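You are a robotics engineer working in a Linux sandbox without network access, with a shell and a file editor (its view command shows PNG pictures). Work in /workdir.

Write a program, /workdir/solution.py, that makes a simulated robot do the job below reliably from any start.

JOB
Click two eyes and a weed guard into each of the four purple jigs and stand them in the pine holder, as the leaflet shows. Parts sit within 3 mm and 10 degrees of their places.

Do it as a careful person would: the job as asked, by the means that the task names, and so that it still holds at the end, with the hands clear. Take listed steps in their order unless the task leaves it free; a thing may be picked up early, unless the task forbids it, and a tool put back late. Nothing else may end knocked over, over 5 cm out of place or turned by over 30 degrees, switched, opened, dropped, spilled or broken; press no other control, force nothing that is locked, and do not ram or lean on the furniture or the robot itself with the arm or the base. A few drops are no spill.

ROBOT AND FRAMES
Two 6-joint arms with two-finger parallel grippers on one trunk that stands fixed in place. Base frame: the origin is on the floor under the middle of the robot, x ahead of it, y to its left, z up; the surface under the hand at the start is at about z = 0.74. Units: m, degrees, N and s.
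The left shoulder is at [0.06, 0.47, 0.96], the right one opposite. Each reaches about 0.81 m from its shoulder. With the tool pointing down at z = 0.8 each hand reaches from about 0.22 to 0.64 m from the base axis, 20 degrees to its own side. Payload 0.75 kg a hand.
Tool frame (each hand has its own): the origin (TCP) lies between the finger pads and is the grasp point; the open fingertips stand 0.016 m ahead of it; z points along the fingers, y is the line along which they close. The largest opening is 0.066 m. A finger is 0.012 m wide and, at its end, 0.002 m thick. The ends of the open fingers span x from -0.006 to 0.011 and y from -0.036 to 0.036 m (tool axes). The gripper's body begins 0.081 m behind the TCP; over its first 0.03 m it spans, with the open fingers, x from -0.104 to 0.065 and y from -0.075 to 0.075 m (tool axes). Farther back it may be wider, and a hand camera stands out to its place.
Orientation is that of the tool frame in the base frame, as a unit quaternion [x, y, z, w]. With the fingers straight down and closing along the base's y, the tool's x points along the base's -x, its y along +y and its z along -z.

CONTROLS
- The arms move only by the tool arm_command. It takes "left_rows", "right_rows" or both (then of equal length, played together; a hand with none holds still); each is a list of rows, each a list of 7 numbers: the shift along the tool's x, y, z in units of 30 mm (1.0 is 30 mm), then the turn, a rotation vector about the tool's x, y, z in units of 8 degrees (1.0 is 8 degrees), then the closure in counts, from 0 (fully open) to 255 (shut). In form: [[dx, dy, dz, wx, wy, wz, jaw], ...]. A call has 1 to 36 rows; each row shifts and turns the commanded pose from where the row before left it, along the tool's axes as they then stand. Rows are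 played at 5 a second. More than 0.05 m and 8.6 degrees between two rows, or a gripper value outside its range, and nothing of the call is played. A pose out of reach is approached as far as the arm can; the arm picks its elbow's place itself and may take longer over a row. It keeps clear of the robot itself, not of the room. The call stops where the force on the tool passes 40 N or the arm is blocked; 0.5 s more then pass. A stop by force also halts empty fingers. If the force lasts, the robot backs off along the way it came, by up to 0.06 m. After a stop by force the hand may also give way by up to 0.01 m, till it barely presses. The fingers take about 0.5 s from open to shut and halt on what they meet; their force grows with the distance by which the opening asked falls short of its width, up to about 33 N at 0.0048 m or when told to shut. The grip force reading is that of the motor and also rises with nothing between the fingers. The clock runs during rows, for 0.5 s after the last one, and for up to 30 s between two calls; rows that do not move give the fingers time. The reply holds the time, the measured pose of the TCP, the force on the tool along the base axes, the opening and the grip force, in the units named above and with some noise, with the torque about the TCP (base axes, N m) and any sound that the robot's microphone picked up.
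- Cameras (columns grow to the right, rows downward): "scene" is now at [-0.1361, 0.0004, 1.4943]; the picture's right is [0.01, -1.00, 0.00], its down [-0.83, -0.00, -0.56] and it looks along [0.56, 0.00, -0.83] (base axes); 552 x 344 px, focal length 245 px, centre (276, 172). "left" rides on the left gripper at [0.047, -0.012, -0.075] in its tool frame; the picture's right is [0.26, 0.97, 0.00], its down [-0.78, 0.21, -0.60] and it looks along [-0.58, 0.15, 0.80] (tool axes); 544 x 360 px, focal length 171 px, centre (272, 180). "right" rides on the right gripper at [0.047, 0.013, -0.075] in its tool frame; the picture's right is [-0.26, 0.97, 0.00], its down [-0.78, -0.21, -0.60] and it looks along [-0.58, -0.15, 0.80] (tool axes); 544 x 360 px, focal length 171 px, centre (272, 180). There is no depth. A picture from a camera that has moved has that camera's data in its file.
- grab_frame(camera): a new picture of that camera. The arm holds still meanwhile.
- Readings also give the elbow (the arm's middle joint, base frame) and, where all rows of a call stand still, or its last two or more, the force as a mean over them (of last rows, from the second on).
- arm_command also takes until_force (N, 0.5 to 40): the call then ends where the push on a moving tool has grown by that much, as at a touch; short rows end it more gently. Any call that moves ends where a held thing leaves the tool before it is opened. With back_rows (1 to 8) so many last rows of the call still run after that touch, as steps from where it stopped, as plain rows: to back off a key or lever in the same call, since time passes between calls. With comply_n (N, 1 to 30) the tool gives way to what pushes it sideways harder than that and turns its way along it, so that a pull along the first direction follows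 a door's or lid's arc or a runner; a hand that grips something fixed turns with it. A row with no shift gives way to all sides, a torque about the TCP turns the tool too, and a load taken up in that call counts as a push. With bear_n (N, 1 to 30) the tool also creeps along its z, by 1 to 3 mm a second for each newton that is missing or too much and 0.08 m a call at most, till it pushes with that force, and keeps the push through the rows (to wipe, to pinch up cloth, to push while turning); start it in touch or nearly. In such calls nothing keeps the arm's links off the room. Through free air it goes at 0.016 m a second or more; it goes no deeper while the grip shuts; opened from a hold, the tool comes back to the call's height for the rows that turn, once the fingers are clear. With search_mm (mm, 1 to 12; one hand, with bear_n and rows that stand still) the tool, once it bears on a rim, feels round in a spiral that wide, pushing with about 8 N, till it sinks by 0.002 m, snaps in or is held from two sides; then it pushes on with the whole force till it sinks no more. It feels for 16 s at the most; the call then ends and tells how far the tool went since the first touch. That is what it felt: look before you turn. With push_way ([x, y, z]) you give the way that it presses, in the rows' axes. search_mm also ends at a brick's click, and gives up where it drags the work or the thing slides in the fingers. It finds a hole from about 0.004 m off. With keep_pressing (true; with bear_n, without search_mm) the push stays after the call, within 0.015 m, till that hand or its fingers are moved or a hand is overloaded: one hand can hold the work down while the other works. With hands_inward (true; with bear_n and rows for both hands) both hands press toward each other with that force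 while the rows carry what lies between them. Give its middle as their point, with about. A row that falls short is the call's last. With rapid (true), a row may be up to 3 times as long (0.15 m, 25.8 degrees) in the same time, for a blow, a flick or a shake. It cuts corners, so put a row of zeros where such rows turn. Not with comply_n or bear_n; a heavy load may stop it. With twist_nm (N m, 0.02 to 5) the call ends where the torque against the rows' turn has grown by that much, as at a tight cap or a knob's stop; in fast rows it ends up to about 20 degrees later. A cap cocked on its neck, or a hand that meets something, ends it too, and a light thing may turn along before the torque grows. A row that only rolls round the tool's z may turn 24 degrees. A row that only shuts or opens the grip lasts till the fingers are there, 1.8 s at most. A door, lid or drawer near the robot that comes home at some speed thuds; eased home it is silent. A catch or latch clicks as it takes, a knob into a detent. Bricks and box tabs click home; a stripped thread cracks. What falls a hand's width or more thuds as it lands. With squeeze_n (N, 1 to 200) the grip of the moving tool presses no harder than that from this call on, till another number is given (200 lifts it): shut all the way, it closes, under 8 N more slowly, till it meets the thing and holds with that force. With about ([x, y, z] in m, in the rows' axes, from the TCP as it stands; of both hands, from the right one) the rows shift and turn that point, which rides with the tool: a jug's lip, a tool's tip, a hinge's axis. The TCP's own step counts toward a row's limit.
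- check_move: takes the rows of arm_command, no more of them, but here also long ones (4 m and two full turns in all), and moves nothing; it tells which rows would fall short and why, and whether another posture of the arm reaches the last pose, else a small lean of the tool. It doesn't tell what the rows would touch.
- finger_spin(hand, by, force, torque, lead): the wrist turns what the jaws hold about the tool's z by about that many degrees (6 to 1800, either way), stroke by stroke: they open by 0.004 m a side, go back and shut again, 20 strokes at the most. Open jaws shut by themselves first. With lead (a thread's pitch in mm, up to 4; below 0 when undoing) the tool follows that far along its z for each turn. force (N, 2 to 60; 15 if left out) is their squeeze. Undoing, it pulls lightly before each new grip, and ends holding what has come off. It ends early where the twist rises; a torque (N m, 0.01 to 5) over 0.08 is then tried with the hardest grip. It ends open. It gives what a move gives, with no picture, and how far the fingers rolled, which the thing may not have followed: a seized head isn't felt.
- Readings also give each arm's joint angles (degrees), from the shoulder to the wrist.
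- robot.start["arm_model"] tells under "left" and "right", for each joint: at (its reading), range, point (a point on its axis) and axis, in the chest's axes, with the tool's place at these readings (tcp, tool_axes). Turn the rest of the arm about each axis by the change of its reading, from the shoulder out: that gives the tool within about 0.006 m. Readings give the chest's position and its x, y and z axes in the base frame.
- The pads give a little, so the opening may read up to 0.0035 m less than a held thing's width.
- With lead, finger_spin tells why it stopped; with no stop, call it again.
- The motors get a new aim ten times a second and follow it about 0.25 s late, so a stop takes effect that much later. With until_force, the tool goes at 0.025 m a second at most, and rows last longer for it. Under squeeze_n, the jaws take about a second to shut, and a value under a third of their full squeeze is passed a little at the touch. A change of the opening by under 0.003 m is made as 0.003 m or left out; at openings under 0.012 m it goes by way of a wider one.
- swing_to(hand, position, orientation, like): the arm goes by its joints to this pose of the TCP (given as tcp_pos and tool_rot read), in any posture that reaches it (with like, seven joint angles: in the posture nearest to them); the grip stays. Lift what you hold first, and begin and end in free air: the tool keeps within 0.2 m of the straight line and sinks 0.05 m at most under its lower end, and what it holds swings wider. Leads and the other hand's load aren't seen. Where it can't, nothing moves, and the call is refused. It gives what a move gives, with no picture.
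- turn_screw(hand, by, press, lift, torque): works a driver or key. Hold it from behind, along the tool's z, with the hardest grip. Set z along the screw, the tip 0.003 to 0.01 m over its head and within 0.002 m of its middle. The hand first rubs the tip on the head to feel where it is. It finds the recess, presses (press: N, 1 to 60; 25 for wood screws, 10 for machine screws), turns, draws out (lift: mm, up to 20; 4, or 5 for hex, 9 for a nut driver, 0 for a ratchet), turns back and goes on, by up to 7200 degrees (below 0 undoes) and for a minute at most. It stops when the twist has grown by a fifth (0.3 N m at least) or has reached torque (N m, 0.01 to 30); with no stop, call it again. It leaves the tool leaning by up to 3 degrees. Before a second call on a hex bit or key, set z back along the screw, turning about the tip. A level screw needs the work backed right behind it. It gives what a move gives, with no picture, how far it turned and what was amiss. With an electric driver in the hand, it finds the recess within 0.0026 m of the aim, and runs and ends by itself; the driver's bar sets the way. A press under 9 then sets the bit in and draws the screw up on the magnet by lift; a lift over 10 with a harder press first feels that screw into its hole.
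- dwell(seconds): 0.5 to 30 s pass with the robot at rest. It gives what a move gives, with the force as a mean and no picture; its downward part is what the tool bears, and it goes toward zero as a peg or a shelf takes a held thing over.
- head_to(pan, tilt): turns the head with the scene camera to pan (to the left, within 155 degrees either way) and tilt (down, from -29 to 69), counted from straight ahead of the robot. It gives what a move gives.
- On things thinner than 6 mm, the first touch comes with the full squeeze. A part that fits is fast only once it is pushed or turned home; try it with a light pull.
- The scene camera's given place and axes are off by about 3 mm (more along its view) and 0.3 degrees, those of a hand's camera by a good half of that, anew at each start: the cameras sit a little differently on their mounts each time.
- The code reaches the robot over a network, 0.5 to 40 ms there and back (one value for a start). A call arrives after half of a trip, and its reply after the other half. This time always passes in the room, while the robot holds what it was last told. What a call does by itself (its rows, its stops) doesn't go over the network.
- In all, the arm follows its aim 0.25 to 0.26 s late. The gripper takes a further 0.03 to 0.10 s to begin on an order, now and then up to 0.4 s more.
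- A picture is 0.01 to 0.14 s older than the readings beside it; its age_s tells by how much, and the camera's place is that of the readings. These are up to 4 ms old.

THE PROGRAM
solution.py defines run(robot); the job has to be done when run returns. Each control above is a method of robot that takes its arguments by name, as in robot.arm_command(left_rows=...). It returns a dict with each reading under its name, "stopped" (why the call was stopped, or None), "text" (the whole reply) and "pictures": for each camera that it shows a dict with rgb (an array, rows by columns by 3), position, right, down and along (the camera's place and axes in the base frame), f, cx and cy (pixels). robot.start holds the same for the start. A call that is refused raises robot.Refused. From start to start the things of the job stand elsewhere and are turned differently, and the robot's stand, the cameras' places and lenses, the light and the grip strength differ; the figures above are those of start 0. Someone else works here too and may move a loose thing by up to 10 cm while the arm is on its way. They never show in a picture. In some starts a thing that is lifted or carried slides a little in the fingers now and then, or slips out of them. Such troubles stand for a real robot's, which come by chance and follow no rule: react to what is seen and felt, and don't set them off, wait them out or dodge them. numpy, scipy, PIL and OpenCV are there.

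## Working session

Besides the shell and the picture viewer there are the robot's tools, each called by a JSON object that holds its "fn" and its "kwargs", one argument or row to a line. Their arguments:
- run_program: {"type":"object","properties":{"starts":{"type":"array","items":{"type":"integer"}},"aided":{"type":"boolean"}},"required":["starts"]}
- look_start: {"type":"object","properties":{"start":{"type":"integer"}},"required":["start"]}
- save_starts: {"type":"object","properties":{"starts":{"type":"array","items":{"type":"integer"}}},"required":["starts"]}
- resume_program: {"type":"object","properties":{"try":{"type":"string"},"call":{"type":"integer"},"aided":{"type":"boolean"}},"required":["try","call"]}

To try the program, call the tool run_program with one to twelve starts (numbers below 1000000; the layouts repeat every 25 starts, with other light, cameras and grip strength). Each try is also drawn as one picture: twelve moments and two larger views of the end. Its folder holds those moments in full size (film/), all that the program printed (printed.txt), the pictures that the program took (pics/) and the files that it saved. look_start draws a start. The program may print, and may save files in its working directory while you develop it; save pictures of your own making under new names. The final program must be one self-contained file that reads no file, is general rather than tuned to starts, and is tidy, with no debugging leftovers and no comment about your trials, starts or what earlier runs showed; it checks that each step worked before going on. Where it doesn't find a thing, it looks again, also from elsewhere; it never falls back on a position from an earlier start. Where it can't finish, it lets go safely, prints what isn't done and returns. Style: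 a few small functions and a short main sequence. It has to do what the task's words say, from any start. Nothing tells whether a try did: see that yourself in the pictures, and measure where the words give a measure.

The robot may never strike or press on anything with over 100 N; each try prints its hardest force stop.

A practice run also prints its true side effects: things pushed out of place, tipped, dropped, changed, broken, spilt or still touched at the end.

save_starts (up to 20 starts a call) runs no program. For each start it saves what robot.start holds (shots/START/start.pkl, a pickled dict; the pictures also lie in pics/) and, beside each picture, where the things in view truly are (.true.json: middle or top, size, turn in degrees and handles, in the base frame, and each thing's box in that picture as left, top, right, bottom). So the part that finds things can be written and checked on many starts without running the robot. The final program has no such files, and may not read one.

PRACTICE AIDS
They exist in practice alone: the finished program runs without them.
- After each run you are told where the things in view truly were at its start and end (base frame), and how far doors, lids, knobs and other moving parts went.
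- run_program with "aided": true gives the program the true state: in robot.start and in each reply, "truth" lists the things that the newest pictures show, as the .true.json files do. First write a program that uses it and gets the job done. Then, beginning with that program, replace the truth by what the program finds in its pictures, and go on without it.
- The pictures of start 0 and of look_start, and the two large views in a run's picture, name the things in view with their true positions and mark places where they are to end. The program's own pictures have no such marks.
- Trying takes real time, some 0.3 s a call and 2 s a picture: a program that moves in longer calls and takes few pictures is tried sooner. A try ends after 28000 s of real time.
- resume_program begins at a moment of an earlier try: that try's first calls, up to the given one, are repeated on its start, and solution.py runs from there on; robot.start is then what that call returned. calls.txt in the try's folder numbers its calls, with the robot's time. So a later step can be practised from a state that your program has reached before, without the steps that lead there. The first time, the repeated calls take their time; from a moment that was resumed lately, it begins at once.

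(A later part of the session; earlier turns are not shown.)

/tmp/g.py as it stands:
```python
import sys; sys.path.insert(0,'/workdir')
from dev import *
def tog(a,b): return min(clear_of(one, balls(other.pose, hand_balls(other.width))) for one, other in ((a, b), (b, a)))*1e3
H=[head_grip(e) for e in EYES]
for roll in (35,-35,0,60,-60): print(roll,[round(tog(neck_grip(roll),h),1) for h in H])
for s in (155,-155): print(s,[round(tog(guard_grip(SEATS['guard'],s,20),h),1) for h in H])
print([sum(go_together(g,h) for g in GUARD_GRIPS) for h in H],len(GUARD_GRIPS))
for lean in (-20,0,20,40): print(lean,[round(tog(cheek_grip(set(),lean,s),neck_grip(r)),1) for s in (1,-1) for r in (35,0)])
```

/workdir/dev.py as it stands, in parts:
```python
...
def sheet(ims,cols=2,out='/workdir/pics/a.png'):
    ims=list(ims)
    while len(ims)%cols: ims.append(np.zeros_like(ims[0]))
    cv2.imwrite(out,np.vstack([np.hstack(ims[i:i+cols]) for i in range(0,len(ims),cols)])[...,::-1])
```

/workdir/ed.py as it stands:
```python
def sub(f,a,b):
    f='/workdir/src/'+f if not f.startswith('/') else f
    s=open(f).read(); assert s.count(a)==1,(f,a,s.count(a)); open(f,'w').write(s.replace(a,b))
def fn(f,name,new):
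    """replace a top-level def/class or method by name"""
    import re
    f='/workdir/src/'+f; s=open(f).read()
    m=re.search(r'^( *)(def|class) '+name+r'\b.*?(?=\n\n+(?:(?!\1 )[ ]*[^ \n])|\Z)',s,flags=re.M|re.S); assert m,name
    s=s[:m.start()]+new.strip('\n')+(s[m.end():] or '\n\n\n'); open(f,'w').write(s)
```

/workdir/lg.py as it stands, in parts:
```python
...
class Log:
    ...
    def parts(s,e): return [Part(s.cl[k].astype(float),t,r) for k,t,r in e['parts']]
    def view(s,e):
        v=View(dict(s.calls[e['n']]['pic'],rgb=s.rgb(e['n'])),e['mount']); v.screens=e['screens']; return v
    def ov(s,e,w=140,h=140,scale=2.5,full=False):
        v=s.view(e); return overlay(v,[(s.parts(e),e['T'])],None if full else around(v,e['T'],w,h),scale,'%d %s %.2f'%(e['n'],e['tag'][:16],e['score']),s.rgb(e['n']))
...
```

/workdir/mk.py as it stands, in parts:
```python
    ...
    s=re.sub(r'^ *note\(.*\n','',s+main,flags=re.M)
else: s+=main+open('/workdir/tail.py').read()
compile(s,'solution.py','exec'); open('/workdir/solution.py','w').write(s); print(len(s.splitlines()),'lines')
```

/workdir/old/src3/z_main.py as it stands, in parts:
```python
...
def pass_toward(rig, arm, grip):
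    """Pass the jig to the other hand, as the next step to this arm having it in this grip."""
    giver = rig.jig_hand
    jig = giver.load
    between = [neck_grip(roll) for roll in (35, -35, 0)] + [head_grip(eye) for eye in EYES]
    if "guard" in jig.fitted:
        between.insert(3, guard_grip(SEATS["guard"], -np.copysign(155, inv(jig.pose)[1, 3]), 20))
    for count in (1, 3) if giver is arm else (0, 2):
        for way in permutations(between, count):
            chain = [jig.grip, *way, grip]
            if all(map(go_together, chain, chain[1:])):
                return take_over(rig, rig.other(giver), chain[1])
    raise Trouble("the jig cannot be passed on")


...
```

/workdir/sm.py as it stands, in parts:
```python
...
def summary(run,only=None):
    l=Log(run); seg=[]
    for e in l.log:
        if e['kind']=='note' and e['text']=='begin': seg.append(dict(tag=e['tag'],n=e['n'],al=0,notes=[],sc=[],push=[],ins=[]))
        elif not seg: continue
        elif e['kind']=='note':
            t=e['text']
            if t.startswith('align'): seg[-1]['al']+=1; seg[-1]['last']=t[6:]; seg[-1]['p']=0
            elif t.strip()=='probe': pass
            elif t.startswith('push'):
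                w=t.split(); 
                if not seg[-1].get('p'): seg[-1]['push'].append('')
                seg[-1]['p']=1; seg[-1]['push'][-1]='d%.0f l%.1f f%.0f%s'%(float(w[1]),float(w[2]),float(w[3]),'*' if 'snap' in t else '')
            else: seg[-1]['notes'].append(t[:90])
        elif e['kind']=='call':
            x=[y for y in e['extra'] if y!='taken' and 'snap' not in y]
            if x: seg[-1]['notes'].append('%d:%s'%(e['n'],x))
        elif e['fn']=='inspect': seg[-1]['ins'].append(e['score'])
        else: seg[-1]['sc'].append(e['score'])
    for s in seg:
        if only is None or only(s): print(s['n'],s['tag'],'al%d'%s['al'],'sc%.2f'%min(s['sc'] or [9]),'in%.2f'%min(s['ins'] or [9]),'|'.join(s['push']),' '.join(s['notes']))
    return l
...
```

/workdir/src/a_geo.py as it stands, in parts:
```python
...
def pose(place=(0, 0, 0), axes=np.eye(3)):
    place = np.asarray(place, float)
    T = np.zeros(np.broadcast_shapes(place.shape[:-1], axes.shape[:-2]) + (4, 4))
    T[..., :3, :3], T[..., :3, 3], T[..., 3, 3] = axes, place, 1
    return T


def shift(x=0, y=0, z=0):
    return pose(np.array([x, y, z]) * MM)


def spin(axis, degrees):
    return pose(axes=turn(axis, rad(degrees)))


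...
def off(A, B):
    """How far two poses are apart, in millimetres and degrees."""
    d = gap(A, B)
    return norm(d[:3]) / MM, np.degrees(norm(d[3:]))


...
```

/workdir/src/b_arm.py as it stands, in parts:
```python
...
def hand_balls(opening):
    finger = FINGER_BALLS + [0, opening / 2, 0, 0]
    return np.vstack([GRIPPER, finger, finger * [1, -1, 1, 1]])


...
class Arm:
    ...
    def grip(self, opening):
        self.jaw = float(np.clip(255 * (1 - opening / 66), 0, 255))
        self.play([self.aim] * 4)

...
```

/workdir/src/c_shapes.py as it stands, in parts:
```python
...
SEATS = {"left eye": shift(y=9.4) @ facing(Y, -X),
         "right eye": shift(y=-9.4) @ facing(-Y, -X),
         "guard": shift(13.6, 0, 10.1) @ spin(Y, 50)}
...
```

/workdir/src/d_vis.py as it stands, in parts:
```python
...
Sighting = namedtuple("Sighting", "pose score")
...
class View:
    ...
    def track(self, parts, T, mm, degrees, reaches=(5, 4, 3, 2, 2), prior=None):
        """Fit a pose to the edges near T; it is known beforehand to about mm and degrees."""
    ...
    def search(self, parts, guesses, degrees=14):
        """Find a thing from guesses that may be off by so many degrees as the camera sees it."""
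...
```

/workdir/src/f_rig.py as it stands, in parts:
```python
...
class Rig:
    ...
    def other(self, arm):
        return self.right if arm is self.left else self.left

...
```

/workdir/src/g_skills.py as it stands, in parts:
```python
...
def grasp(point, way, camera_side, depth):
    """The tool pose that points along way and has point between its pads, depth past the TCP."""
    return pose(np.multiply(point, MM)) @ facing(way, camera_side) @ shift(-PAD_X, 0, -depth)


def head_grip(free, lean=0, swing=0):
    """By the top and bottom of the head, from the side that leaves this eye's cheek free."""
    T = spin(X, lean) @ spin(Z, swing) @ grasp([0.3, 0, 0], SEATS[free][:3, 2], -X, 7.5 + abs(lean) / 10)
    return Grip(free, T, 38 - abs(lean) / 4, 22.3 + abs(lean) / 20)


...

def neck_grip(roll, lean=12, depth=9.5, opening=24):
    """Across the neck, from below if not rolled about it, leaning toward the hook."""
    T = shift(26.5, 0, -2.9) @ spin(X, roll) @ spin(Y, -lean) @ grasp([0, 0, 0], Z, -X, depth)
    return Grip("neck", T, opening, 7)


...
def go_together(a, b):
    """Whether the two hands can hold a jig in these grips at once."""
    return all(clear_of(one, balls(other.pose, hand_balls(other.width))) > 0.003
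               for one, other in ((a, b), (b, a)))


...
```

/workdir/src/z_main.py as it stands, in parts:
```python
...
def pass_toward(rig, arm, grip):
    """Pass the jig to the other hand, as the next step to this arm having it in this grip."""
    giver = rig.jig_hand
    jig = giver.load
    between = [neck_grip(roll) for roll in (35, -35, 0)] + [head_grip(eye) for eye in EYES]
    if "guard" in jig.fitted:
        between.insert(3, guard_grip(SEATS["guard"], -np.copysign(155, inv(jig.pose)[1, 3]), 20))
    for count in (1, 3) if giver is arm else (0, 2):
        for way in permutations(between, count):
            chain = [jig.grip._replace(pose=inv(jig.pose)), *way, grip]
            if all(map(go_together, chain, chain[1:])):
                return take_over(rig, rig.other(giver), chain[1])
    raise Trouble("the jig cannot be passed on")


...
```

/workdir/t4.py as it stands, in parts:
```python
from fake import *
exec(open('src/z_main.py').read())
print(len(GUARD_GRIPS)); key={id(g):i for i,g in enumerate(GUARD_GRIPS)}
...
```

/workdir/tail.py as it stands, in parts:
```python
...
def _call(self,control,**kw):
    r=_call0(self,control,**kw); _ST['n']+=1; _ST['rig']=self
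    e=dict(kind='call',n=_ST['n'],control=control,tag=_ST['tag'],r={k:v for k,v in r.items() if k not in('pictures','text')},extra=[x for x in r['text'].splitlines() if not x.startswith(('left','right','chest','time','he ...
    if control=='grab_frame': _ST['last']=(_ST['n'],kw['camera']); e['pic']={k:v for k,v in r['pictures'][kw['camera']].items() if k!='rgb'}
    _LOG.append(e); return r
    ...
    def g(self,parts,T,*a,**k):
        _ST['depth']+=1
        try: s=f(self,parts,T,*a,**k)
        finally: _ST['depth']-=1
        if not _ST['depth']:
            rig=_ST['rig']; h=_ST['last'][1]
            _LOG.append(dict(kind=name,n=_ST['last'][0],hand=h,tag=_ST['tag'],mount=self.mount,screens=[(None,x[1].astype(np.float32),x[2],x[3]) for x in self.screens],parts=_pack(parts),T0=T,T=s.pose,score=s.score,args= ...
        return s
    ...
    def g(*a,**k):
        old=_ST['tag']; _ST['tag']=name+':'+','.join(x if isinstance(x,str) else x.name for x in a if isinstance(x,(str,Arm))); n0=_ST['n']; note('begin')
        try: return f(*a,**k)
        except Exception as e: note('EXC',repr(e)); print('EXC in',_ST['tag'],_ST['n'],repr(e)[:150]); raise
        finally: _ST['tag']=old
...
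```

```bash
cd /workdir; python - <<'E'
from ed import *
sub('g_skills.py','grasp([0.3, 0, 0], SEATS','grasp([0, 0, 0], SEATS')
sub('g_skills.py','def neck_grip(roll, lean=12, depth=9.5, opening=24):','def neck_grip(roll, lean=14, depth=9, opening=22):')
sub('g_skills.py','shift(26.5, 0, -2.9)','shift(27, 0, -2.9)')
E
python /tmp/g.py; python - <<'E'
import subprocess
s=open('/tmp/g.py').read().replace("from dev import *","import glob,numpy as np\nfor _f in sorted(glob.glob('/workdir/old/src3/[a-y]_*.py')): exec(open(_f).read())")
exec(s)
E
python sm.py 028_start47 | cut -c1-330 | sed -n 12,60p
```

```text
35 [np.float64(9.3), np.float64(-6.2)]
-35 [np.float64(-6.2), np.float64(9.3)]
0 [np.float64(3.1), np.float64(3.1)]
60 [np.float64(9.6), np.float64(-37.8)]
-60 [np.float64(-37.8), np.float64(9.6)]
155 [np.float64(9.6), np.float64(13.6)]
-155 [np.float64(13.6), np.float64(9.6)]
[375, 375] 598
-20 [np.float64(9.0), np.float64(13.2), np.float64(5.7), np.float64(10.1)]
0 [np.float64(15.0), np.float64(16.8), np.float64(12.0), np.float64(15.5)]
20 [np.float64(17.2), np.float64(17.4), np.float64(15.8), np.float64(16.2)]
40 [np.float64(17.7), np.float64(17.8), np.float64(16.6), np.float64(16.9)]
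35 [np.float64(10.4), np.float64(-9.0)]
-35 [np.float64(-9.0), np.float64(10.4)]
0 [np.float64(3.6), np.float64(3.6)]
60 [np.float64(11.2), np.float64(-35.2)]
-60 [np.float64(-35.2), np.float64(11.2)]
155 [np.float64(11.4), np.float64(15.5)]
-155 [np.float64(15.5), np.float64(11.4)]
[391, 391] 598
-20 [np.float64(8.4), np.float64(13.2), np.float64(5.1), np.float64(10.1)]
0 [np.float64(14.4), np.float64(16.6), np.float64(11.4), np.float64(15.3)]
20 [np.float64(16.8), np.float64(17.2), np.float64(15.5), np.float64(16.0)]
40 [np.float64(17.4), np.float64(17.6), np.float64(16.2), np.float64(16.7)]
177 fetch_part:right,guard al3 sc0.89 in0.79  width 4.60
191 fit:right,guard al6 sc0.77 in0.65 d21 l-0.8 f10* probe 0.79 [ 0.4  0.1 -0.3]
220 take_over:right al0 sc9.00 in9.00  
220 put_back:right al5 sc0.75 in0.75  width 4.60
243 take_over:left al0 sc9.00 in9.00  
243 put_back:left al3 sc0.81 in0.80  width 7.30
261 take_over:right al0 sc9.00 in9.00  
261 put_back:right al6 sc0.72 in0.75  width 4.60
288 stand:right al4 sc0.09 in0.65  EXC Trouble('the right arm cannot reach that far') 304:['stops so far: 1, the hardest at 40 N', 'stopped in row 4 (right hand): the force on the tool passed its limit at 40 N (the readings are from after the stop); the commanded pose is now the measured one'] 305:['stops so far: 1, the hardest 
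308 stand:right al0 sc0.56 in0.65  309:['stops so far: 1, the hardest at 40 N'] EXC Trouble('the right arm cannot reach that far') 311:['stops so far: 1, the hardest at 40 N'] 312:['stops so far: 1, the hardest at 40 N']
313 stand:right al1 sc0.13 in0.63  314:['stops so far: 1, the hardest at 40 N'] 316:['stops so far: 1, the hardest at 40 N'] EXC Trouble('the right arm cannot reach that far') 318:['stops so far: 1, the hardest at 40 N'] 319:['stops so far: 1, the hardest at 40 N']
320 stand:right al0 sc0.56 in0.69  321:['stops so far: 1, the hardest at 40 N'] EXC Trouble('the right arm cannot reach that far') 323:['stops so far: 1, the hardest at 40 N'] 324:['stops so far: 1, the hardest at 40 N']
325 stand:right al7 sc0.05 in0.60  326:['stops so far: 1, the hardest at 40 N'] 328:['stops so far: 1, the hardest at 40 N'] 330:['stops so far: 1, the hardest at 40 N'] 332:['stops so far: 1, the hardest at 40 N'] 333:['stops so far: 1, the hardest at 40 N'] 335:['stops so far: 1, the hardest at 40 N'] 336:['stops so far: 1, th
351 check_berth:right al0 sc0.29 in9.00  352:['stops so far: 1, the hardest at 40 N'] 353:['stops so far: 1, the hardest at 40 N'] view 0.80 0.96 [ 0.4  0.5 -0.8] 355:['stops so far: 1, the hardest at 40 N'] 356:['stops so far: 1, the hardest at 40 N'] EXC Trouble('a thing is not where it was expected') 358:['stops so far: 1, th
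360 check_berth:right al0 sc0.29 in9.00  361:['stops so far: 1, the hardest at 40 N'] view 0.85 0.90 [ 0.4  0.5 -0.8] 363:['stops so far: 1, the hardest at 40 N'] EXC Trouble('a thing is not where it was expected') 365:['stops so far: 1, the hardest at 40 N'] 366:['stops so far: 1, the hardest at 40 N'] 367:['stops so far: 1, th
368 check_berth:right al0 sc0.85 in9.00  369:['stops so far: 1, the hardest at 40 N'] view 0.85 0.97 [ 0.3  0.5 -0.8] 371:['stops so far: 1, the hardest at 40 N'] view 0.85 0.87 [ 0.8  0.3 -0.5] stands [ 0.2 -1.8  0.7  0.2 -1.4  0.5]
372 fetch_jig: al0 sc9.00 in9.00  373:['stops so far: 1, the hardest at 40 N']
374 put_back:left al4 sc0.87 in0.81  375:['stops so far: 1, the hardest at 40 N'] 377:['stops so far: 1, the hardest at 40 N'] 378:['stops so far: 1, the hardest at 40 N'] 380:['stops so far: 1, the hardest at 40 N'] 382:['stops so far: 1, the hardest at 40 N'] 384:['stops so far: 1, the hardest at 40 N'] 385:['stops so far: 1, 
393 fetch_part:right,eye al7 sc0.93 in0.72  394:['stops so far: 1, the hardest at 40 N'] 395:['stops so far: 1, the hardest at 40 N'] 397:['stops so far: 1, the hardest at 40 N'] 399:['stops so far: 1, the hardest at 40 N'] 401:['stops so far: 1, the hardest at 40 N'] 402:['stops so far: 1, the hardest at 40 N'] 404:['stops so f
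419 fit:right,left eye al4 sc0.70 in0.72 d33 l-2.6 f22* 420:['stops so far: 1, the hardest at 40 N'] 422:['stops so far: 1, the hardest at 40 N'] 424:['stops so far: 1, the hardest at 40 N'] 426:['stops so far: 1, the hardest at 40 N'] 428:['stops so far: 1, the hardest at 40 N'] 430:['stops so far: 1, the hardest at 40 N'] 431:
446 take_over:right al0 sc9.00 in9.00  
446 put_back:right al4 sc0.79 in0.81  447:['stops so far: 1, the hardest at 40 N'] 448:['stops so far: 1, the hardest at 40 N'] 450:['stops so far: 1, the hardest at 40 N'] 452:['stops so far: 1, the hardest at 40 N'] 454:['stops so far: 1, the hardest at 40 N'] 456:['stops so far: 1, the hardest at 40 N'] 457:['stops so far: 1,
466 take_over:left al0 sc9.00 in9.00  
466 put_back:left al4 sc0.83 in0.73  467:['stops so far: 1, the hardest at 40 N'] 468:['stops so far: 1, the hardest at 40 N'] 469:['stops so far: 1, the hardest at 40 N'] 471:['stops so far: 1, the hardest at 40 N'] 473:['stops so far: 1, the hardest at 40 N'] 475:['stops so far: 1, the hardest at 40 N'] 477:['stops so far: 1, 
486 fetch_part:right,eye al6 sc0.91 in0.82  487:['stops so far: 1, the hardest at 40 N'] 488:['stops so far: 1, the hardest at 40 N'] 490:['stops so far: 1, the hardest at 40 N'] 492:['stops so far: 1, the hardest at 40 N'] 493:['stops so far: 1, the hardest at 40 N'] 495:['stops so far: 1, the hardest at 40 N'] 496:['stops so f
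510 fit:right,right eye al8 sc0.81 in0.76 d37 l-1.5 f27* 511:['stops so far: 1, the hardest at 40 N'] 512:['stops so far: 1, the hardest at 40 N'] 514:['stops so far: 1, the hardest at 40 N'] 516:['stops so far: 1, the hardest at 40 N'] 518:['stops so far: 1, the hardest at 40 N'] 520:['stops so far: 1, the hardest at 40 N'] 521
552 fetch_part:right,guard al5 sc0.91 in0.81  553:['stops so far: 1, the hardest at 40 N'] 554:['stops so far: 1, the hardest at 40 N'] 556:['stops so far: 1, the hardest at 40 N'] 558:['stops so far: 1, the hardest at 40 N'] 560:['stops so far: 1, the hardest at 40 N'] 561:['stops so far: 1, the hardest at 40 N'] 563:['stops so
572 fit:right,guard al6 sc0.75 in0.67 d12 l5.1 f8|d25 l-1.4 f11* 573:['stops so far: 1, the hardest at 40 N'] 575:['stops so far: 1, the hardest at 40 N'] 577:['stops so far: 1, the hardest at 40 N'] 579:['stops so far: 1, the hardest at 40 N'] 581:['stops so far: 1, the hardest at 40 N'] 582:['stops so far: 1, the hardest at 40
606 take_over:right al0 sc9.00 in9.00  
606 put_back:right al4 sc0.90 in0.77  607:['stops so far: 1, the hardest at 40 N'] 608:['stops so far: 1, the hardest at 40 N'] 610:['stops so far: 1, the hardest at 40 N'] 612:['stops so far: 1, the hardest at 40 N'] 614:['stops so far: 1, the hardest at 40 N'] 615:['stops so far: 1, the hardest at 40 N'] 617:['stops so far: 1,
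627 take_over:left al0 sc9.00 in9.00  
627 put_back:left al3 sc0.58 in0.72  628:['stops so far: 1, the hardest at 40 N'] 629:['stops so far: 1, the hardest at 40 N'] 630:['stops so far: 1, the hardest at 40 N'] 631:['stops so far: 1, the hardest at 40 N'] 633:['stops so far: 1, the hardest at 40 N'] 635:['stops so far: 1, the hardest at 40 N'] 637:['stops so far: 1, 
646 stand:left al4 sc0.49 in0.82  647:['stops so far: 1, the hardest at 40 N'] 649:['stops so far: 1, the hardest at 40 N'] 650:['stops so far: 1, the hardest at 40 N'] 652:['stops so far: 1, the hardest at 40 N'] 654:['stops so far: 1, the hardest at 40 N'] 655:['stops so far: 1, the hardest at 40 N'] 657:['stops so far: 1, the
663 check_berth:left al0 sc0.81 in9.00  664:['stops so far: 1, the hardest at 40 N'] view 0.81 0.90 [ 0.2 -0.4 -0.9] 666:['stops so far: 1, the hardest at 40 N'] view 0.89 0.92 [ 0.7 -0.  -0.7] stands [-2.5 -1.6  0.6 -2.9 -1.7 -0.2]
667 fetch_jig: al0 sc9.00 in9.00  668:['stops so far: 1, the hardest at 40 N'] 669:['stops so far: 1, the hardest at 40 N']
670 put_back:left al4 sc0.87 in0.82  671:['stops so far: 1, the hardest at 40 N'] 673:['stops so far: 1, the hardest at 40 N'] 674:['stops so far: 1, the hardest at 40 N'] 676:['stops so far: 1, the hardest at 40 N'] 678:['stops so far: 1, the hardest at 40 N'] 680:['stops so far: 1, the hardest at 40 N'] 681:['stops so far: 1, 
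689 fetch_part:right,eye al6 sc0.93 in0.85  690:['stops so far: 1, the hardest at 40 N'] 691:['stops so far: 1, the hardest at 40 N'] 693:['stops so far: 1, the hardest at 40 N'] 695:['stops so far: 1, the hardest at 40 N'] 697:['stops so far: 1, the hardest at 40 N'] 698:['stops so far: 1, the hardest at 40 N'] 700:['stops so f
711 fit:right,left eye al4 sc0.79 in0.74 d21 l-3.1 f16* 712:['stops so far: 1, the hardest at 40 N'] 714:['stops so far: 1, the hardest at 40 N'] 716:['stops so far: 1, the hardest at 40 N'] 718:['stops so far: 1, the hardest at 40 N'] 719:['stops so far: 1, the hardest at 40 N'] 721:['stops so far: 1, the hardest at 40 N'] 722:
736 take_over:right al0 sc9.00 in9.00  
736 put_back:right al8 sc0.83 in0.80  737:['stops so far: 1, the hardest at 40 N'] 738:['stops so far: 1, the hardest at 40 N'] 740:['stops so far: 1, the hardest at 40 N'] 742:['stops so far: 1, the hardest at 40 N'] 744:['stops so far: 1, the hardest at 40 N'] 746:['stops so far: 1, the hardest at 40 N'] 748:['stops so far: 1,
766 take_over:left al0 sc9.00 in9.00  
766 put_back:left al4 sc0.81 in0.76  767:['stops so far: 1, the hardest at 40 N'] 768:['stops so far: 1, the hardest at 40 N'] 769:['stops so far: 1, the hardest at 40 N'] 771:['stops so far: 1, the hardest at 40 N'] 773:['stops so far: 1, the hardest at 40 N'] 775:['stops so far: 1, the hardest at 40 N'] 777:['stops so far: 1, 
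787 fetch_part:right,eye al6 sc0.88 in0.84  788:['stops so far: 1, the hardest at 40 N'] 789:['stops so far: 1, the hardest at 40 N'] 791:['stops so far: 1, the hardest at 40 N'] 793:['stops so far: 1, the hardest at 40 N'] 795:['stops so far: 1, the hardest at 40 N'] 796:['stops so far: 1, the hardest at 40 N'] 798:['stops so f
810 fit:right,right eye al5 sc0.78 in0.72 d30 l-2.9 f20* 811:['stops so far: 1, the hardest at 40 N'] 812:['stops so far: 1, the hardest at 40 N'] 814:['stops so far: 1, the hardest at 40 N'] 816:['stops so far: 1, the hardest at 40 N'] 818:['stops so far: 1, the hardest at 40 N'] 819:['stops so far: 1, the hardest at 40 N'] 821
840 fetch_part:right,guard al4 sc0.92 in0.77  841:['stops so far: 1, the hardest at 40 N'] 842:['stops so far: 1, the hardest at 40 N'] 844:['stops so far: 1, the hardest at 40 N'] 846:['stops so far: 1, the hardest at 40 N'] 848:['stops so far: 1, the hardest at 40 N'] 849:['stops so far: 1, the hardest at 40 N'] 851:['stops so
857 fit:right,guard al4 sc0.79 in0.71 d18 l-1.3 f12* 858:['stops so far: 1, the hardest at 40 N'] 860:['stops so far: 1, the hardest at 40 N'] 862:['stops so far: 1, the hardest at 40 N'] 864:['stops so far: 1, the hardest at 40 N'] 866:['stops so far: 1, the hardest at 40 N'] 867:['stops so far: 1, the hardest at 40 N'] 869:['s
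880 take_over:right al0 sc9.00 in9.00  
880 put_back:right al4 sc0.87 in0.78  881:['stops so far: 1, the hardest at 40 N'] 882:['stops so far: 1, the hardest at 40 N'] 883:['stops so far: 1, the hardest at 40 N'] 884:['stops so far: 1, the hardest at 40 N'] 886:['stops so far: 1, the hardest at 40 N'] 888:['stops so far: 1, the hardest at 40 N'] 890:['stops so far: 1,
900 take_over:left al0 sc9.00 in9.00  
```

```bash
cd /workdir; python - <<'E'
from ed import *
sub('z_main.py','chain = [jig.grip._replace(pose=inv(jig.pose)), *way, grip]','chain = [jig.grip, *way, grip]')
sub('g_skills.py','hand_balls(other.width))) > 0.003','hand_balls(other.width))) > 0.0025')
sub('/workdir/sm.py',"and 'snap' not in y]","and y!='heard: snap' and 'so far' not in y]")
sub('/workdir/sm.py',"'%d:%s'%(e['n'],x))","('%d:%s'%(e['n'],x))[:110])")
sub('/workdir/tail.py',"'time','head ')","'time','head ','stops so far')")
E
python - <<'E'
from lg import *
l=Log('028_start47')
for n in range(288,352):
    e=l.calls[n]; r=e['r']
    if 'right_joint angles' in r and n<318: print(n,np.array(r['right_joint angles']),np.array(r['right_tcp_pos'])*1e3,np.array(r['right_ft_force']))
for e in l.log:
    if 288<=e['n']<352 and e['kind']=='note': print(e['n'],e['text'][:80])
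es=[e for e in l.looks if 288<=e['n']<=364 and e['fn'] in('update','find')]
print([(e['n'],e['fn'][0],round(float(e['score']),2)) for e in es])
last={e['n']:e for e in es}
sheet([l.ov(e,scale=.95,full=True) for e in list(last.values())[:12]],3)
E
```

```text
289 [ 42.   60.1   0.   55.9 -93.5  12.6  65.6] [635.8 -10.2 843.1] [-6.3 -5.   2.7]
291 [ 41.   67.7   0.   45.3 -88.3  16.3  60.3] [664.7 -18.6 825.3] [-4.6 -3.8  2.1]
292 [ 41.1  67.7   0.   45.3 -89.6  16.3  61.7] [663.8 -17.1 826.2] [-3.5 -3.1  1.6]
294 [ 39.5  68.5   0.   42.2 -67.9  11.7  39.8] [669.4 -15.5 825.6] [ 0.2  1.3 -0.2]
296 [ 39.7  67.9   0.   43.7 -77.9  12.9  50. ] [670.1 -19.6 827.5] [-2.8 -4.1 -0.1]
297 [ 39.8  67.8   0.   43.2 -78.7  13.1  50.7] [671.6 -19.1 832.5] [-1.2 -1.6  0.7]
300 [ 39.4  67.8   0.   43.4 -73.5  11.7  45.2] [670.5 -18.9 828. ] [ 0.1 -2.1  0.2]
302 [ 39.4  62.5   0.   45.  -56.1  13.5  27.2] [669.3 -19.1 871.4] [-3.  -2.3 -0.1]
303 [ 39.5  62.5   0.   44.9 -56.8  13.5  28. ] [670.  -18.5 874.1] [-0.3 -2.2 -1. ]
304 [ 36.4  61.3   0.   50.2 -53.7  17.9  27.1] [680.3 -73.4 838.3] [-9.7 -7.4  1. ]
305 [ 36.5  61.3   0.   50.1 -53.6  17.9  27. ] [680.4 -73.1 838.6] [-5.1 -5.2  1. ]
306 [ 36.5  61.3   0.   50.1 -53.4  17.9  26.8] [680.2 -73.  838.6] [-5.6 -4.7 -0.1]
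307 [ 0.2 -4.7  0.  99.9 -0.2 75.1  0.2] [ 427.3 -469.3 1039.8] [7.6 1.3 2.3]
309 [ 42.   59.7   0.   56.  -87.4  11.6  60.2] [633.   -8.4 843. ] [-0.6  0.7 -2.3]
311 [ 42.   55.2   0.   56.1 -66.9  12.7  39.6] [633.4  -7.8 887.2] [ 0.6  0.2 -2. ]
312 [ 0.  -4.9  0.  99.6  0.  74.9 -0.3] [ 428.9 -470.4 1043.3] [ 4.8 -0.1  1.3]
314 [ 41.8  59.5   0.   55.8 -86.4  11.6  59.2] [635.3  -9.8 847.3] [-0.7 -2.2  1.3]
316 [ 39.4  68.    0.   43.  -70.1  11.4  41.9] [669.4 -16.8 826.6] [-1.7 -2.1  1. ]
288 begin
293 align [-3.8  4.4  0.8] [-3.  -0.3 -3.3]
295 align [ 2.4  1.7 -4.7] [1.2 0.3 1.4]
299 align [-0.5 -2.6  3.7] [-0.7 -0.7 -1.5]
301 align [-2.8  0.1  0. ] [-0.2  0.3 -0.8]
301 EXC Trouble('the right arm cannot reach that far')
308 begin
310 EXC Trouble('the right arm cannot reach that far')
313 begin
317 align [-4.1  5.2 -0.7] [-0.5  0.4 -2.6]
317 EXC Trouble('the right arm cannot reach that far')
320 begin
322 EXC Trouble('the right arm cannot reach that far')
325 begin
329 align [ 1.4 -4.2  3.3] [-1.2 -1.3 -0.3]
331 align [-1.1 -0.4 -3. ] [0.5 0.5 0.3]
334 align [1.6 0.2 2. ] [ 0.  -0.2  0.1]
337 align [1.3 0.6 1.2] [-0.1 -0.7  0.1]
340 align [-0.4 -1.   0.8] [-0.1 -0.5  0. ]
343 align [1.5 0.4 0.4] [-0.  -1.   0.1]
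346 align [0.4 0.4 0.2] [-0.1 -1.   0.1]
348 regain 0.60 0.62 [0.6 0.4]
348 down [ 0.5 -1.5  1.1]
351 begin
[(290, 'f', 0.6), (293, 'u', 0.47), (293, 'u', 0.53), (295, 'u', 0.09), (295, 'u', 0.48), (298, 'u', 0.23), (298, 'u', 0.37), (299, 'f', 0.49), (301, 'u', 0.5), (310, 'f', 0.56), (315, 'f', 0.6), (317, 'u', 0.13), (317, 'u', 0.47), (322, 'f', 0.56), (327, 'f', 0.93), (329, 'u', 0.05), (329, 'u', 0.97), (331, 'u', 0.96), (334, 'u', 0.94), (337, 'u', 0.93), (340, 'u', 0.91), (343, 'u', 0.92), (346, 'u', 0.93), (348, 'u', 0.85), (354, 'f', 0.96), (357, 'f', 0.29), (362, 'f', 0.9), (364, 'f', 0.29)]
```

View /workdir/pics/a.png

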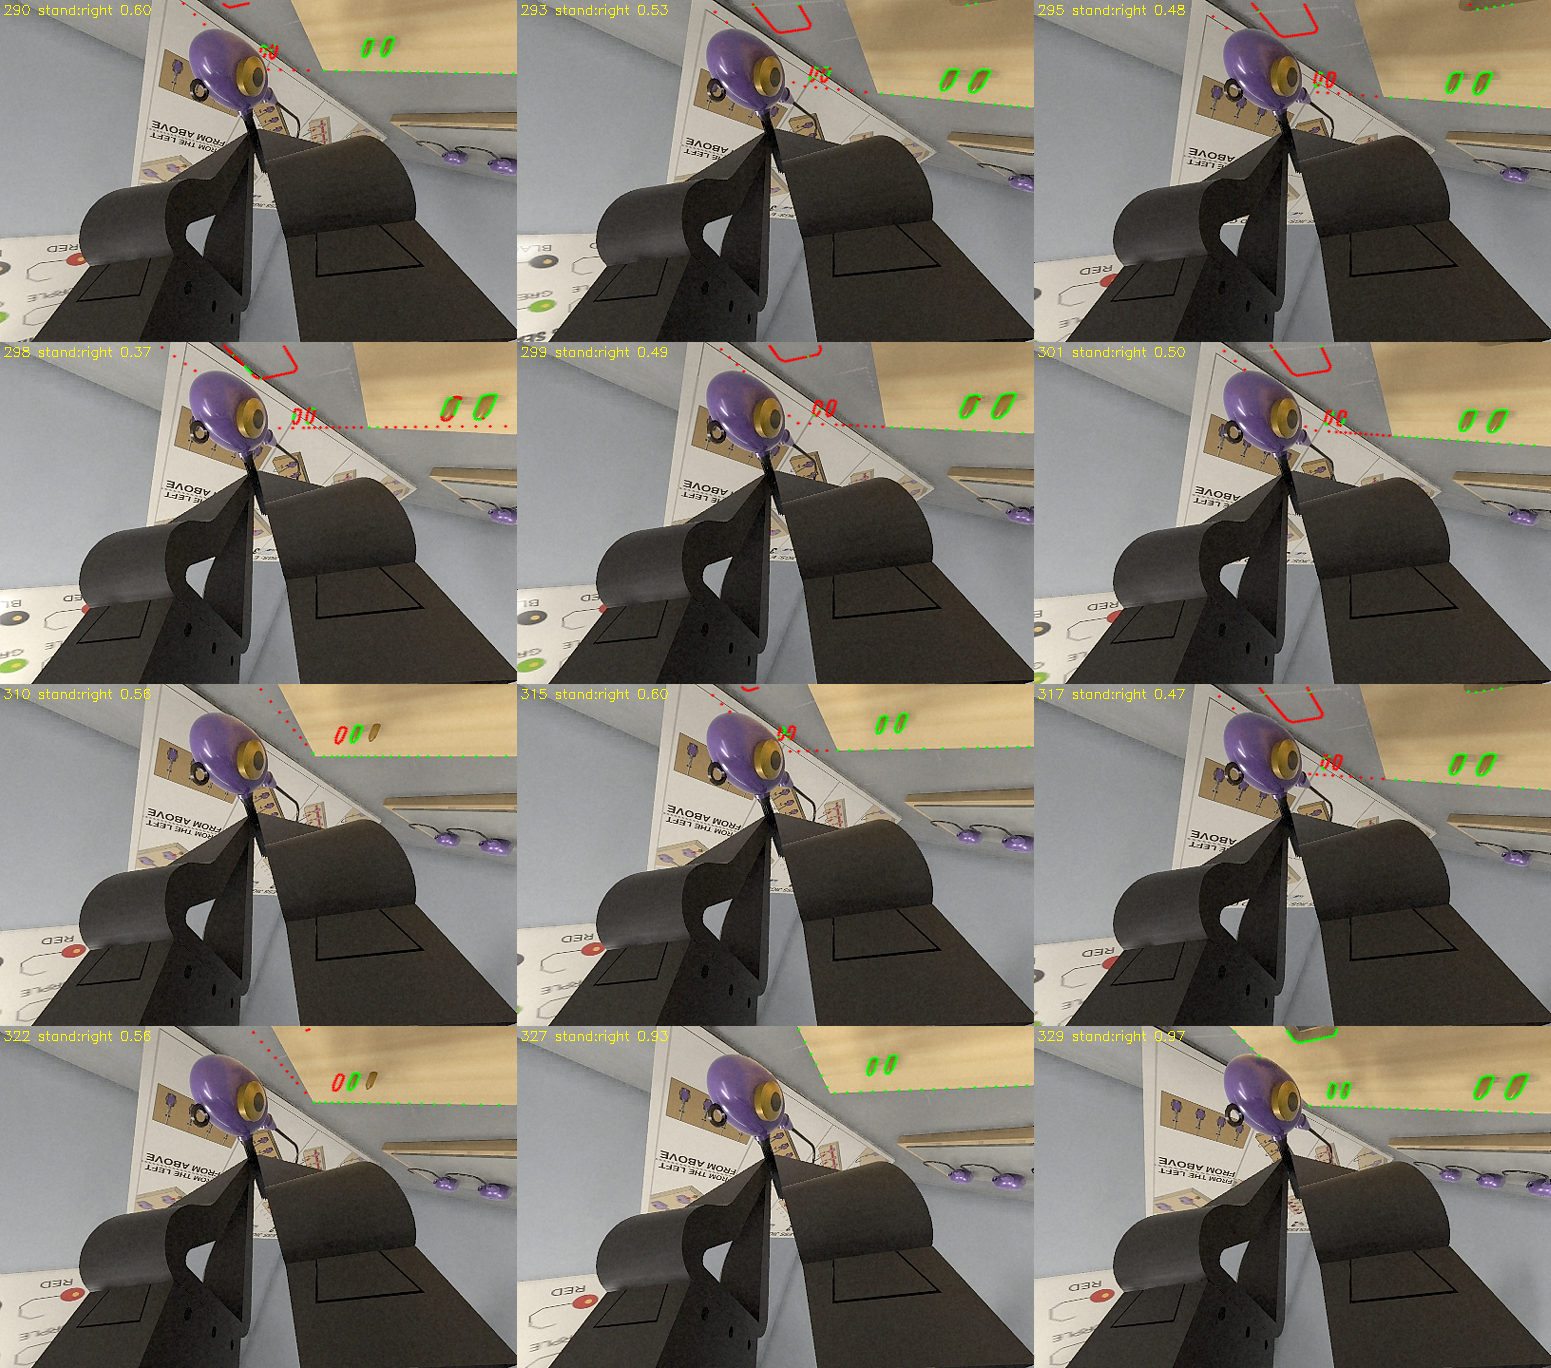

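```bash
cd /workdir; cat > /tmp/f.py <<'E'
import sys; sys.path.insert(0,'/workdir')
from lg import *
import collections
st=collections.defaultdict(list)
for r in sorted(os.path.basename(os.path.dirname(p)) for p in glob.glob('runs/028*/log.pkl')):
    l=Log(r)
    for e in l.looks:
        if e['kind']!='search' or e['n']>2200: continue
        kind='holder' if len(e['parts'])>=13 and e['tag'].startswith(('stand','check')) else e['tag'].split(':')[0]
        st[kind].append(e['score'])
        if e['score']<(0.75 if kind=='holder' else .6):
            v=l.view(e); t=time.time(); s=v.search(l.parts(e),e['T0'],24)
            print(r,e['n'],e['tag'],len(e['T0']),'%.2f -> %.2f'%(e['score'],s.score),np.round(off(e['T'],s.pose)),'%.1fs'%(time.time()-t))
for k,v in st.items(): print(k,len(v),np.percentile(v,[0,5,25,50]).round(2).tolist())
E
python /tmp/f.py
```

```text
028_start47 290 stand:right 9 0.60 -> 0.93 [64.  7.] 0.6s
028_start47 299 stand:right 1 0.49 -> 0.50 [2. 1.] 0.1s
028_start47 310 stand:right 9 0.56 -> 0.93 [18. 11.] 0.6s
028_start47 315 stand:right 9 0.60 -> 0.93 [67.  3.] 0.6s
028_start47 322 stand:right 9 0.56 -> 0.93 [18. 11.] 0.6s
028_start47 357 check_berth:right 9 0.29 -> 0.36 [2. 0.] 0.6s
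028_start47 364 check_berth:right 9 0.29 -> 0.27 [3. 5.] 0.7s
028_start47 634 take_over:left 9 0.58 -> 0.58 [0. 0.] 0.4s
028_start47 648 stand:left 9 0.64 -> 0.64 [7. 6.] 1.1s
028_start47 952 check_berth:left 9 0.49 -> 0.45 [0. 0.] 1.0s
028_start47 1778 fit:right,guard 1 0.22 -> 0.22 [0. 1.] 0.1s
028_start57 49 fit:right,left eye 9 0.53 -> 0.52 [0. 0.] 0.3s
028_start60 677 fit:right,guard 1 0.16 -> 0.15 [2. 9.] 0.1s
028_start60 685 fit:right,guard 9 0.22 -> 0.26 [23. 12.] 0.4s
028_start60 693 fit:right,guard 9 0.22 -> 0.23 [2. 3.] 0.5s
028_start60 701 fit:right,guard 9 0.18 -> 0.28 [92. 19.] 0.4s
028_start60 709 fit:right,guard 9 0.21 -> 0.25 [11. 11.] 0.4s
028_start60 717 fit:right,guard 9 0.22 -> 0.21 [2. 0.] 0.4s
028_start60 725 fit:right,guard 9 0.22 -> 0.33 [92. 11.] 0.5s
028_start60 733 fit:right,guard 9 0.22 -> 0.32 [96. 60.] 0.4s
028_start60 741 fit:right,guard 9 0.26 -> 0.27 [5. 2.] 0.4s
028_start60 749 fit:right,guard 9 0.28 -> 0.30 [108.  38.] 0.4s
028_start60 757 fit:right,guard 9 0.21 -> 0.26 [131.  34.] 0.4s
028_start71 303 check_berth:left 9 0.74 -> 0.74 [0. 0.] 1.2s
028_start71 897 check_berth:left 9 0.66 -> 0.65 [0. 1.] 0.7s
028_start72 897 take_over:left 9 0.47 -> 0.47 [1. 1.] 0.4s
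028_start72 915 take_over:left 1 0.35 -> 0.42 [4. 8.] 0.1s
028_start72 1317 take_over:left 9 0.43 -> 0.43 [3. 1.] 0.5s
028_start72 1326 take_over:left 9 0.56 -> 0.58 [1. 2.] 0.4s
fetch_jig 96 [0.77, 0.85, 0.88, 0.9]
fetch_part 140 [0.76, 0.83, 0.88, 0.91]
fit 156 [0.16, 0.22, 0.72, 0.79]
take_over 194 [0.35, 0.63, 0.79, 0.85]
holder 138 [0.29, 0.6, 0.84, 0.89]
put_back 1 [0.9, 0.9, 0.9, 0.9]
```

```bash
cd /workdir; python - <<'E'
from lg import *
ims=[]
for r,n in [('47',357),('47',648),('47',952),('47',634),('57',49),('71',897),('72',897),('72',1317),('60',685)]:
    l=Log('028_start'+r); e=[e for e in l.looks if e['n']==n and e['kind']=='search'][0]; ims.append(l.ov(e,scale=.95,full=True))
sheet(ims,3)
E
```

```text
(no output)
```

View /workdir/pics/a.png

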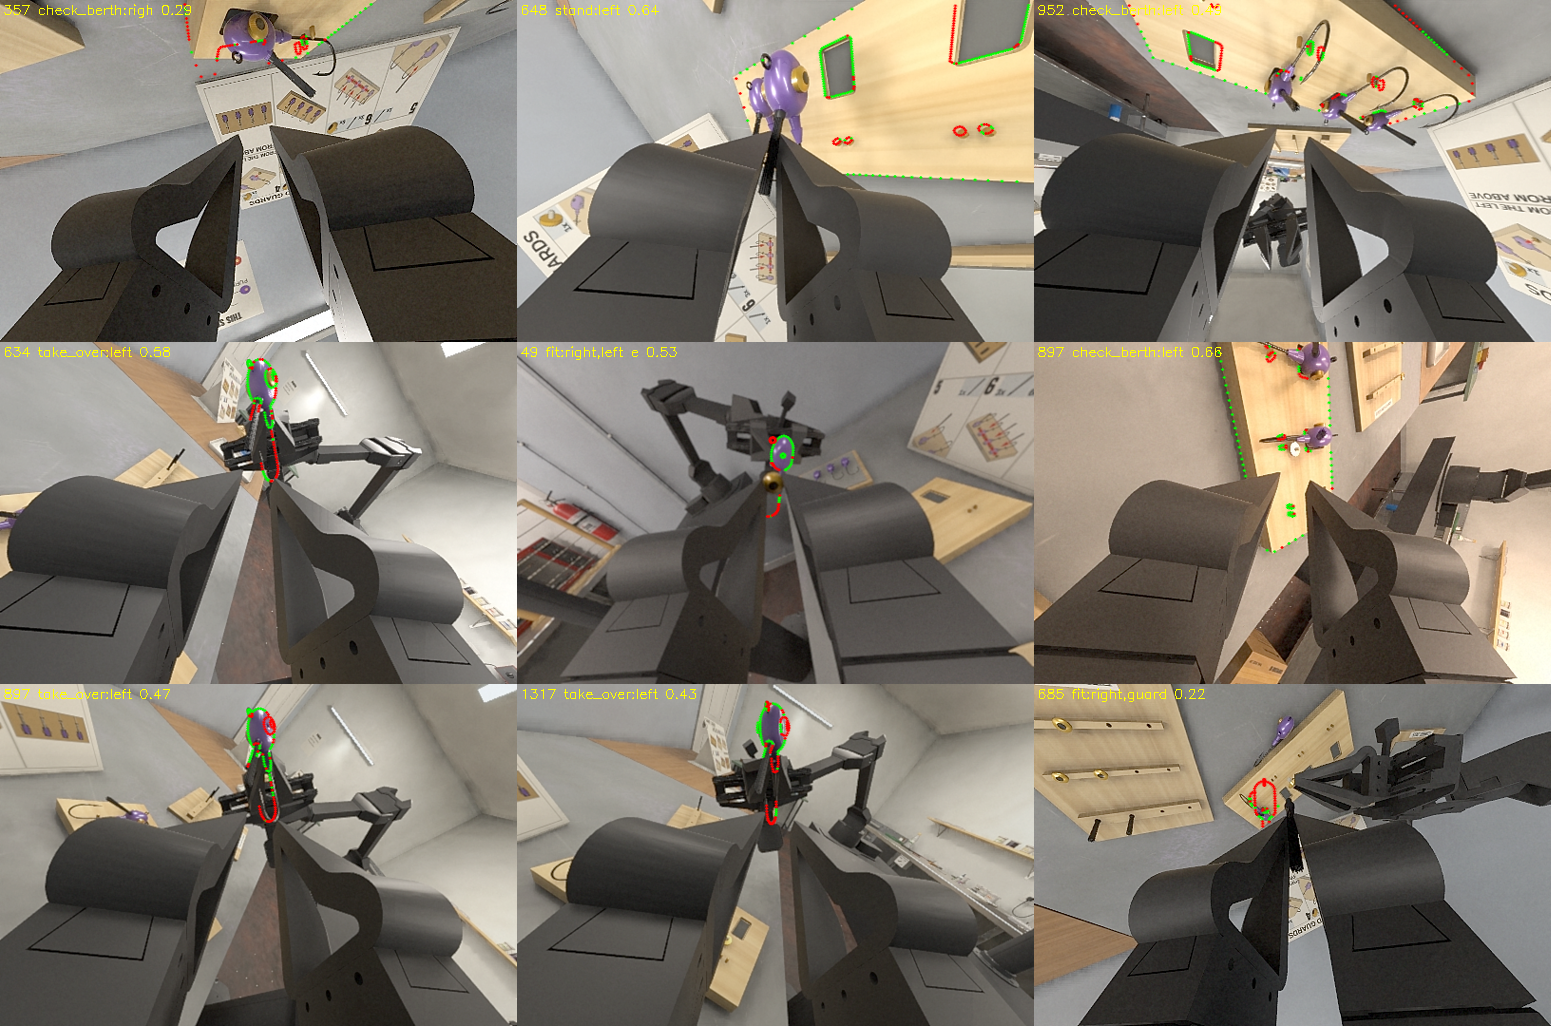

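```bash
cd /workdir; cat > /tmp/f.py <<'E'
import sys; sys.path.insert(0,'/workdir')
from lg import *
for r in sorted(os.path.basename(os.path.dirname(p)) for p in glob.glob('runs/02[78]*/log.pkl')):
    l=Log(r)
    for e in l.looks:
        if e['kind']!='search' or e['n']>2200: continue
        if e['tag'].startswith(('stand','check')) and e['score']<.8:
            v=l.view(e); P=l.parts(e); t=time.time(); s=max([v.search(P,e['T0'],24),Sighting(e['T'],e['score'])],key=lambda s:s.score); out=[s.score]
            for k in range(2):
                s=max([s]+[v.track(P,s.pose@spin(a,d),20,6,(12,9,7,5,3,2,2)) for a in (X,Y,Z) for d in (-7,7)],key=lambda s:s.score); out.append(s.score)
            print(r,e['n'],e['tag'],'%.2f ->'%e['score'],np.round(out,2).tolist(),np.round(off(e['T'],s.pose)),np.round(off(e['T0'][0],s.pose)),'%.1fs'%(time.time()-t))
E
python /tmp/f.py
```

```text
027_start28 259 stand:left 0.70 -> [0.7, 0.7, 0.7] [0. 0.] [4. 0.] 0.8s
027_start28 300 stand:left 0.70 -> [0.71, 0.71, 0.71] [0. 0.] [4. 1.] 0.8s
027_start35 618 stand:right 0.75 -> [0.76, 0.76, 0.76] [0. 0.] [5. 5.] 1.9s
027_start38 586 stand:left 0.62 -> [0.7, 0.71, 0.71] [2. 1.] [2. 5.] 1.7s
027_start38 878 stand:left 0.65 -> [0.65, 0.65, 0.65] [1. 1.] [3. 5.] 2.0s
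027_start38 1229 stand:left 0.62 -> [0.62, 0.62, 0.62] [0. 0.] [4. 3.] 2.1s
027_start38 1262 stand:left 0.59 -> [0.6, 0.6, 0.6] [0. 0.] [4. 3.] 2.2s
028_start47 290 stand:right 0.60 -> [0.93, 0.93, 0.93] [64.  7.] [34.  2.] 1.0s
028_start47 299 stand:right 0.49 -> [0.5, 0.5, 0.5] [2. 1.] [4. 3.] 0.6s
028_start47 310 stand:right 0.56 -> [0.93, 0.93, 0.93] [18. 11.] [34.  2.] 1.0s
028_start47 315 stand:right 0.60 -> [0.93, 0.93, 0.93] [67.  3.] [34.  2.] 1.1s
028_start47 322 stand:right 0.56 -> [0.93, 0.93, 0.93] [18. 11.] [34.  2.] 1.1s
028_start47 357 check_berth:right 0.29 -> [0.36, 0.4, 0.4] [1. 2.] [20. 16.] 1.1s
028_start47 364 check_berth:right 0.29 -> [0.29, 0.32, 0.35] [ 3. 14.] [38. 27.] 1.2s
028_start47 648 stand:left 0.64 -> [0.64, 0.94, 0.94] [5. 6.] [14.  2.] 1.8s
028_start47 952 check_berth:left 0.49 -> [0.49, 0.85, 0.85] [6. 4.] [11.  1.] 1.8s
028_start56 902 check_berth:left 0.75 -> [0.75, 0.75, 0.75] [0. 0.] [6. 2.] 1.6s
028_start56 904 check_berth:left 0.78 -> [0.78, 0.78, 0.78] [0. 0.] [3. 2.] 1.5s
028_start57 312 check_berth:left 0.75 -> [0.75, 0.75, 0.75] [0. 0.] [18.  7.] 1.7s
028_start66 1111 check_berth:left 0.79 -> [0.79, 0.79, 0.79] [0. 0.] [7. 5.] 1.7s
028_start71 303 check_berth:left 0.74 -> [0.74, 0.74, 0.74] [0. 0.] [17.  4.] 1.9s
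028_start71 881 stand:left 0.77 -> [0.78, 0.78, 0.78] [0. 0.] [16.  4.] 2.0s
028_start71 897 check_berth:left 0.66 -> [0.66, 0.77, 0.77] [2. 1.] [21.  4.] 1.5s
```

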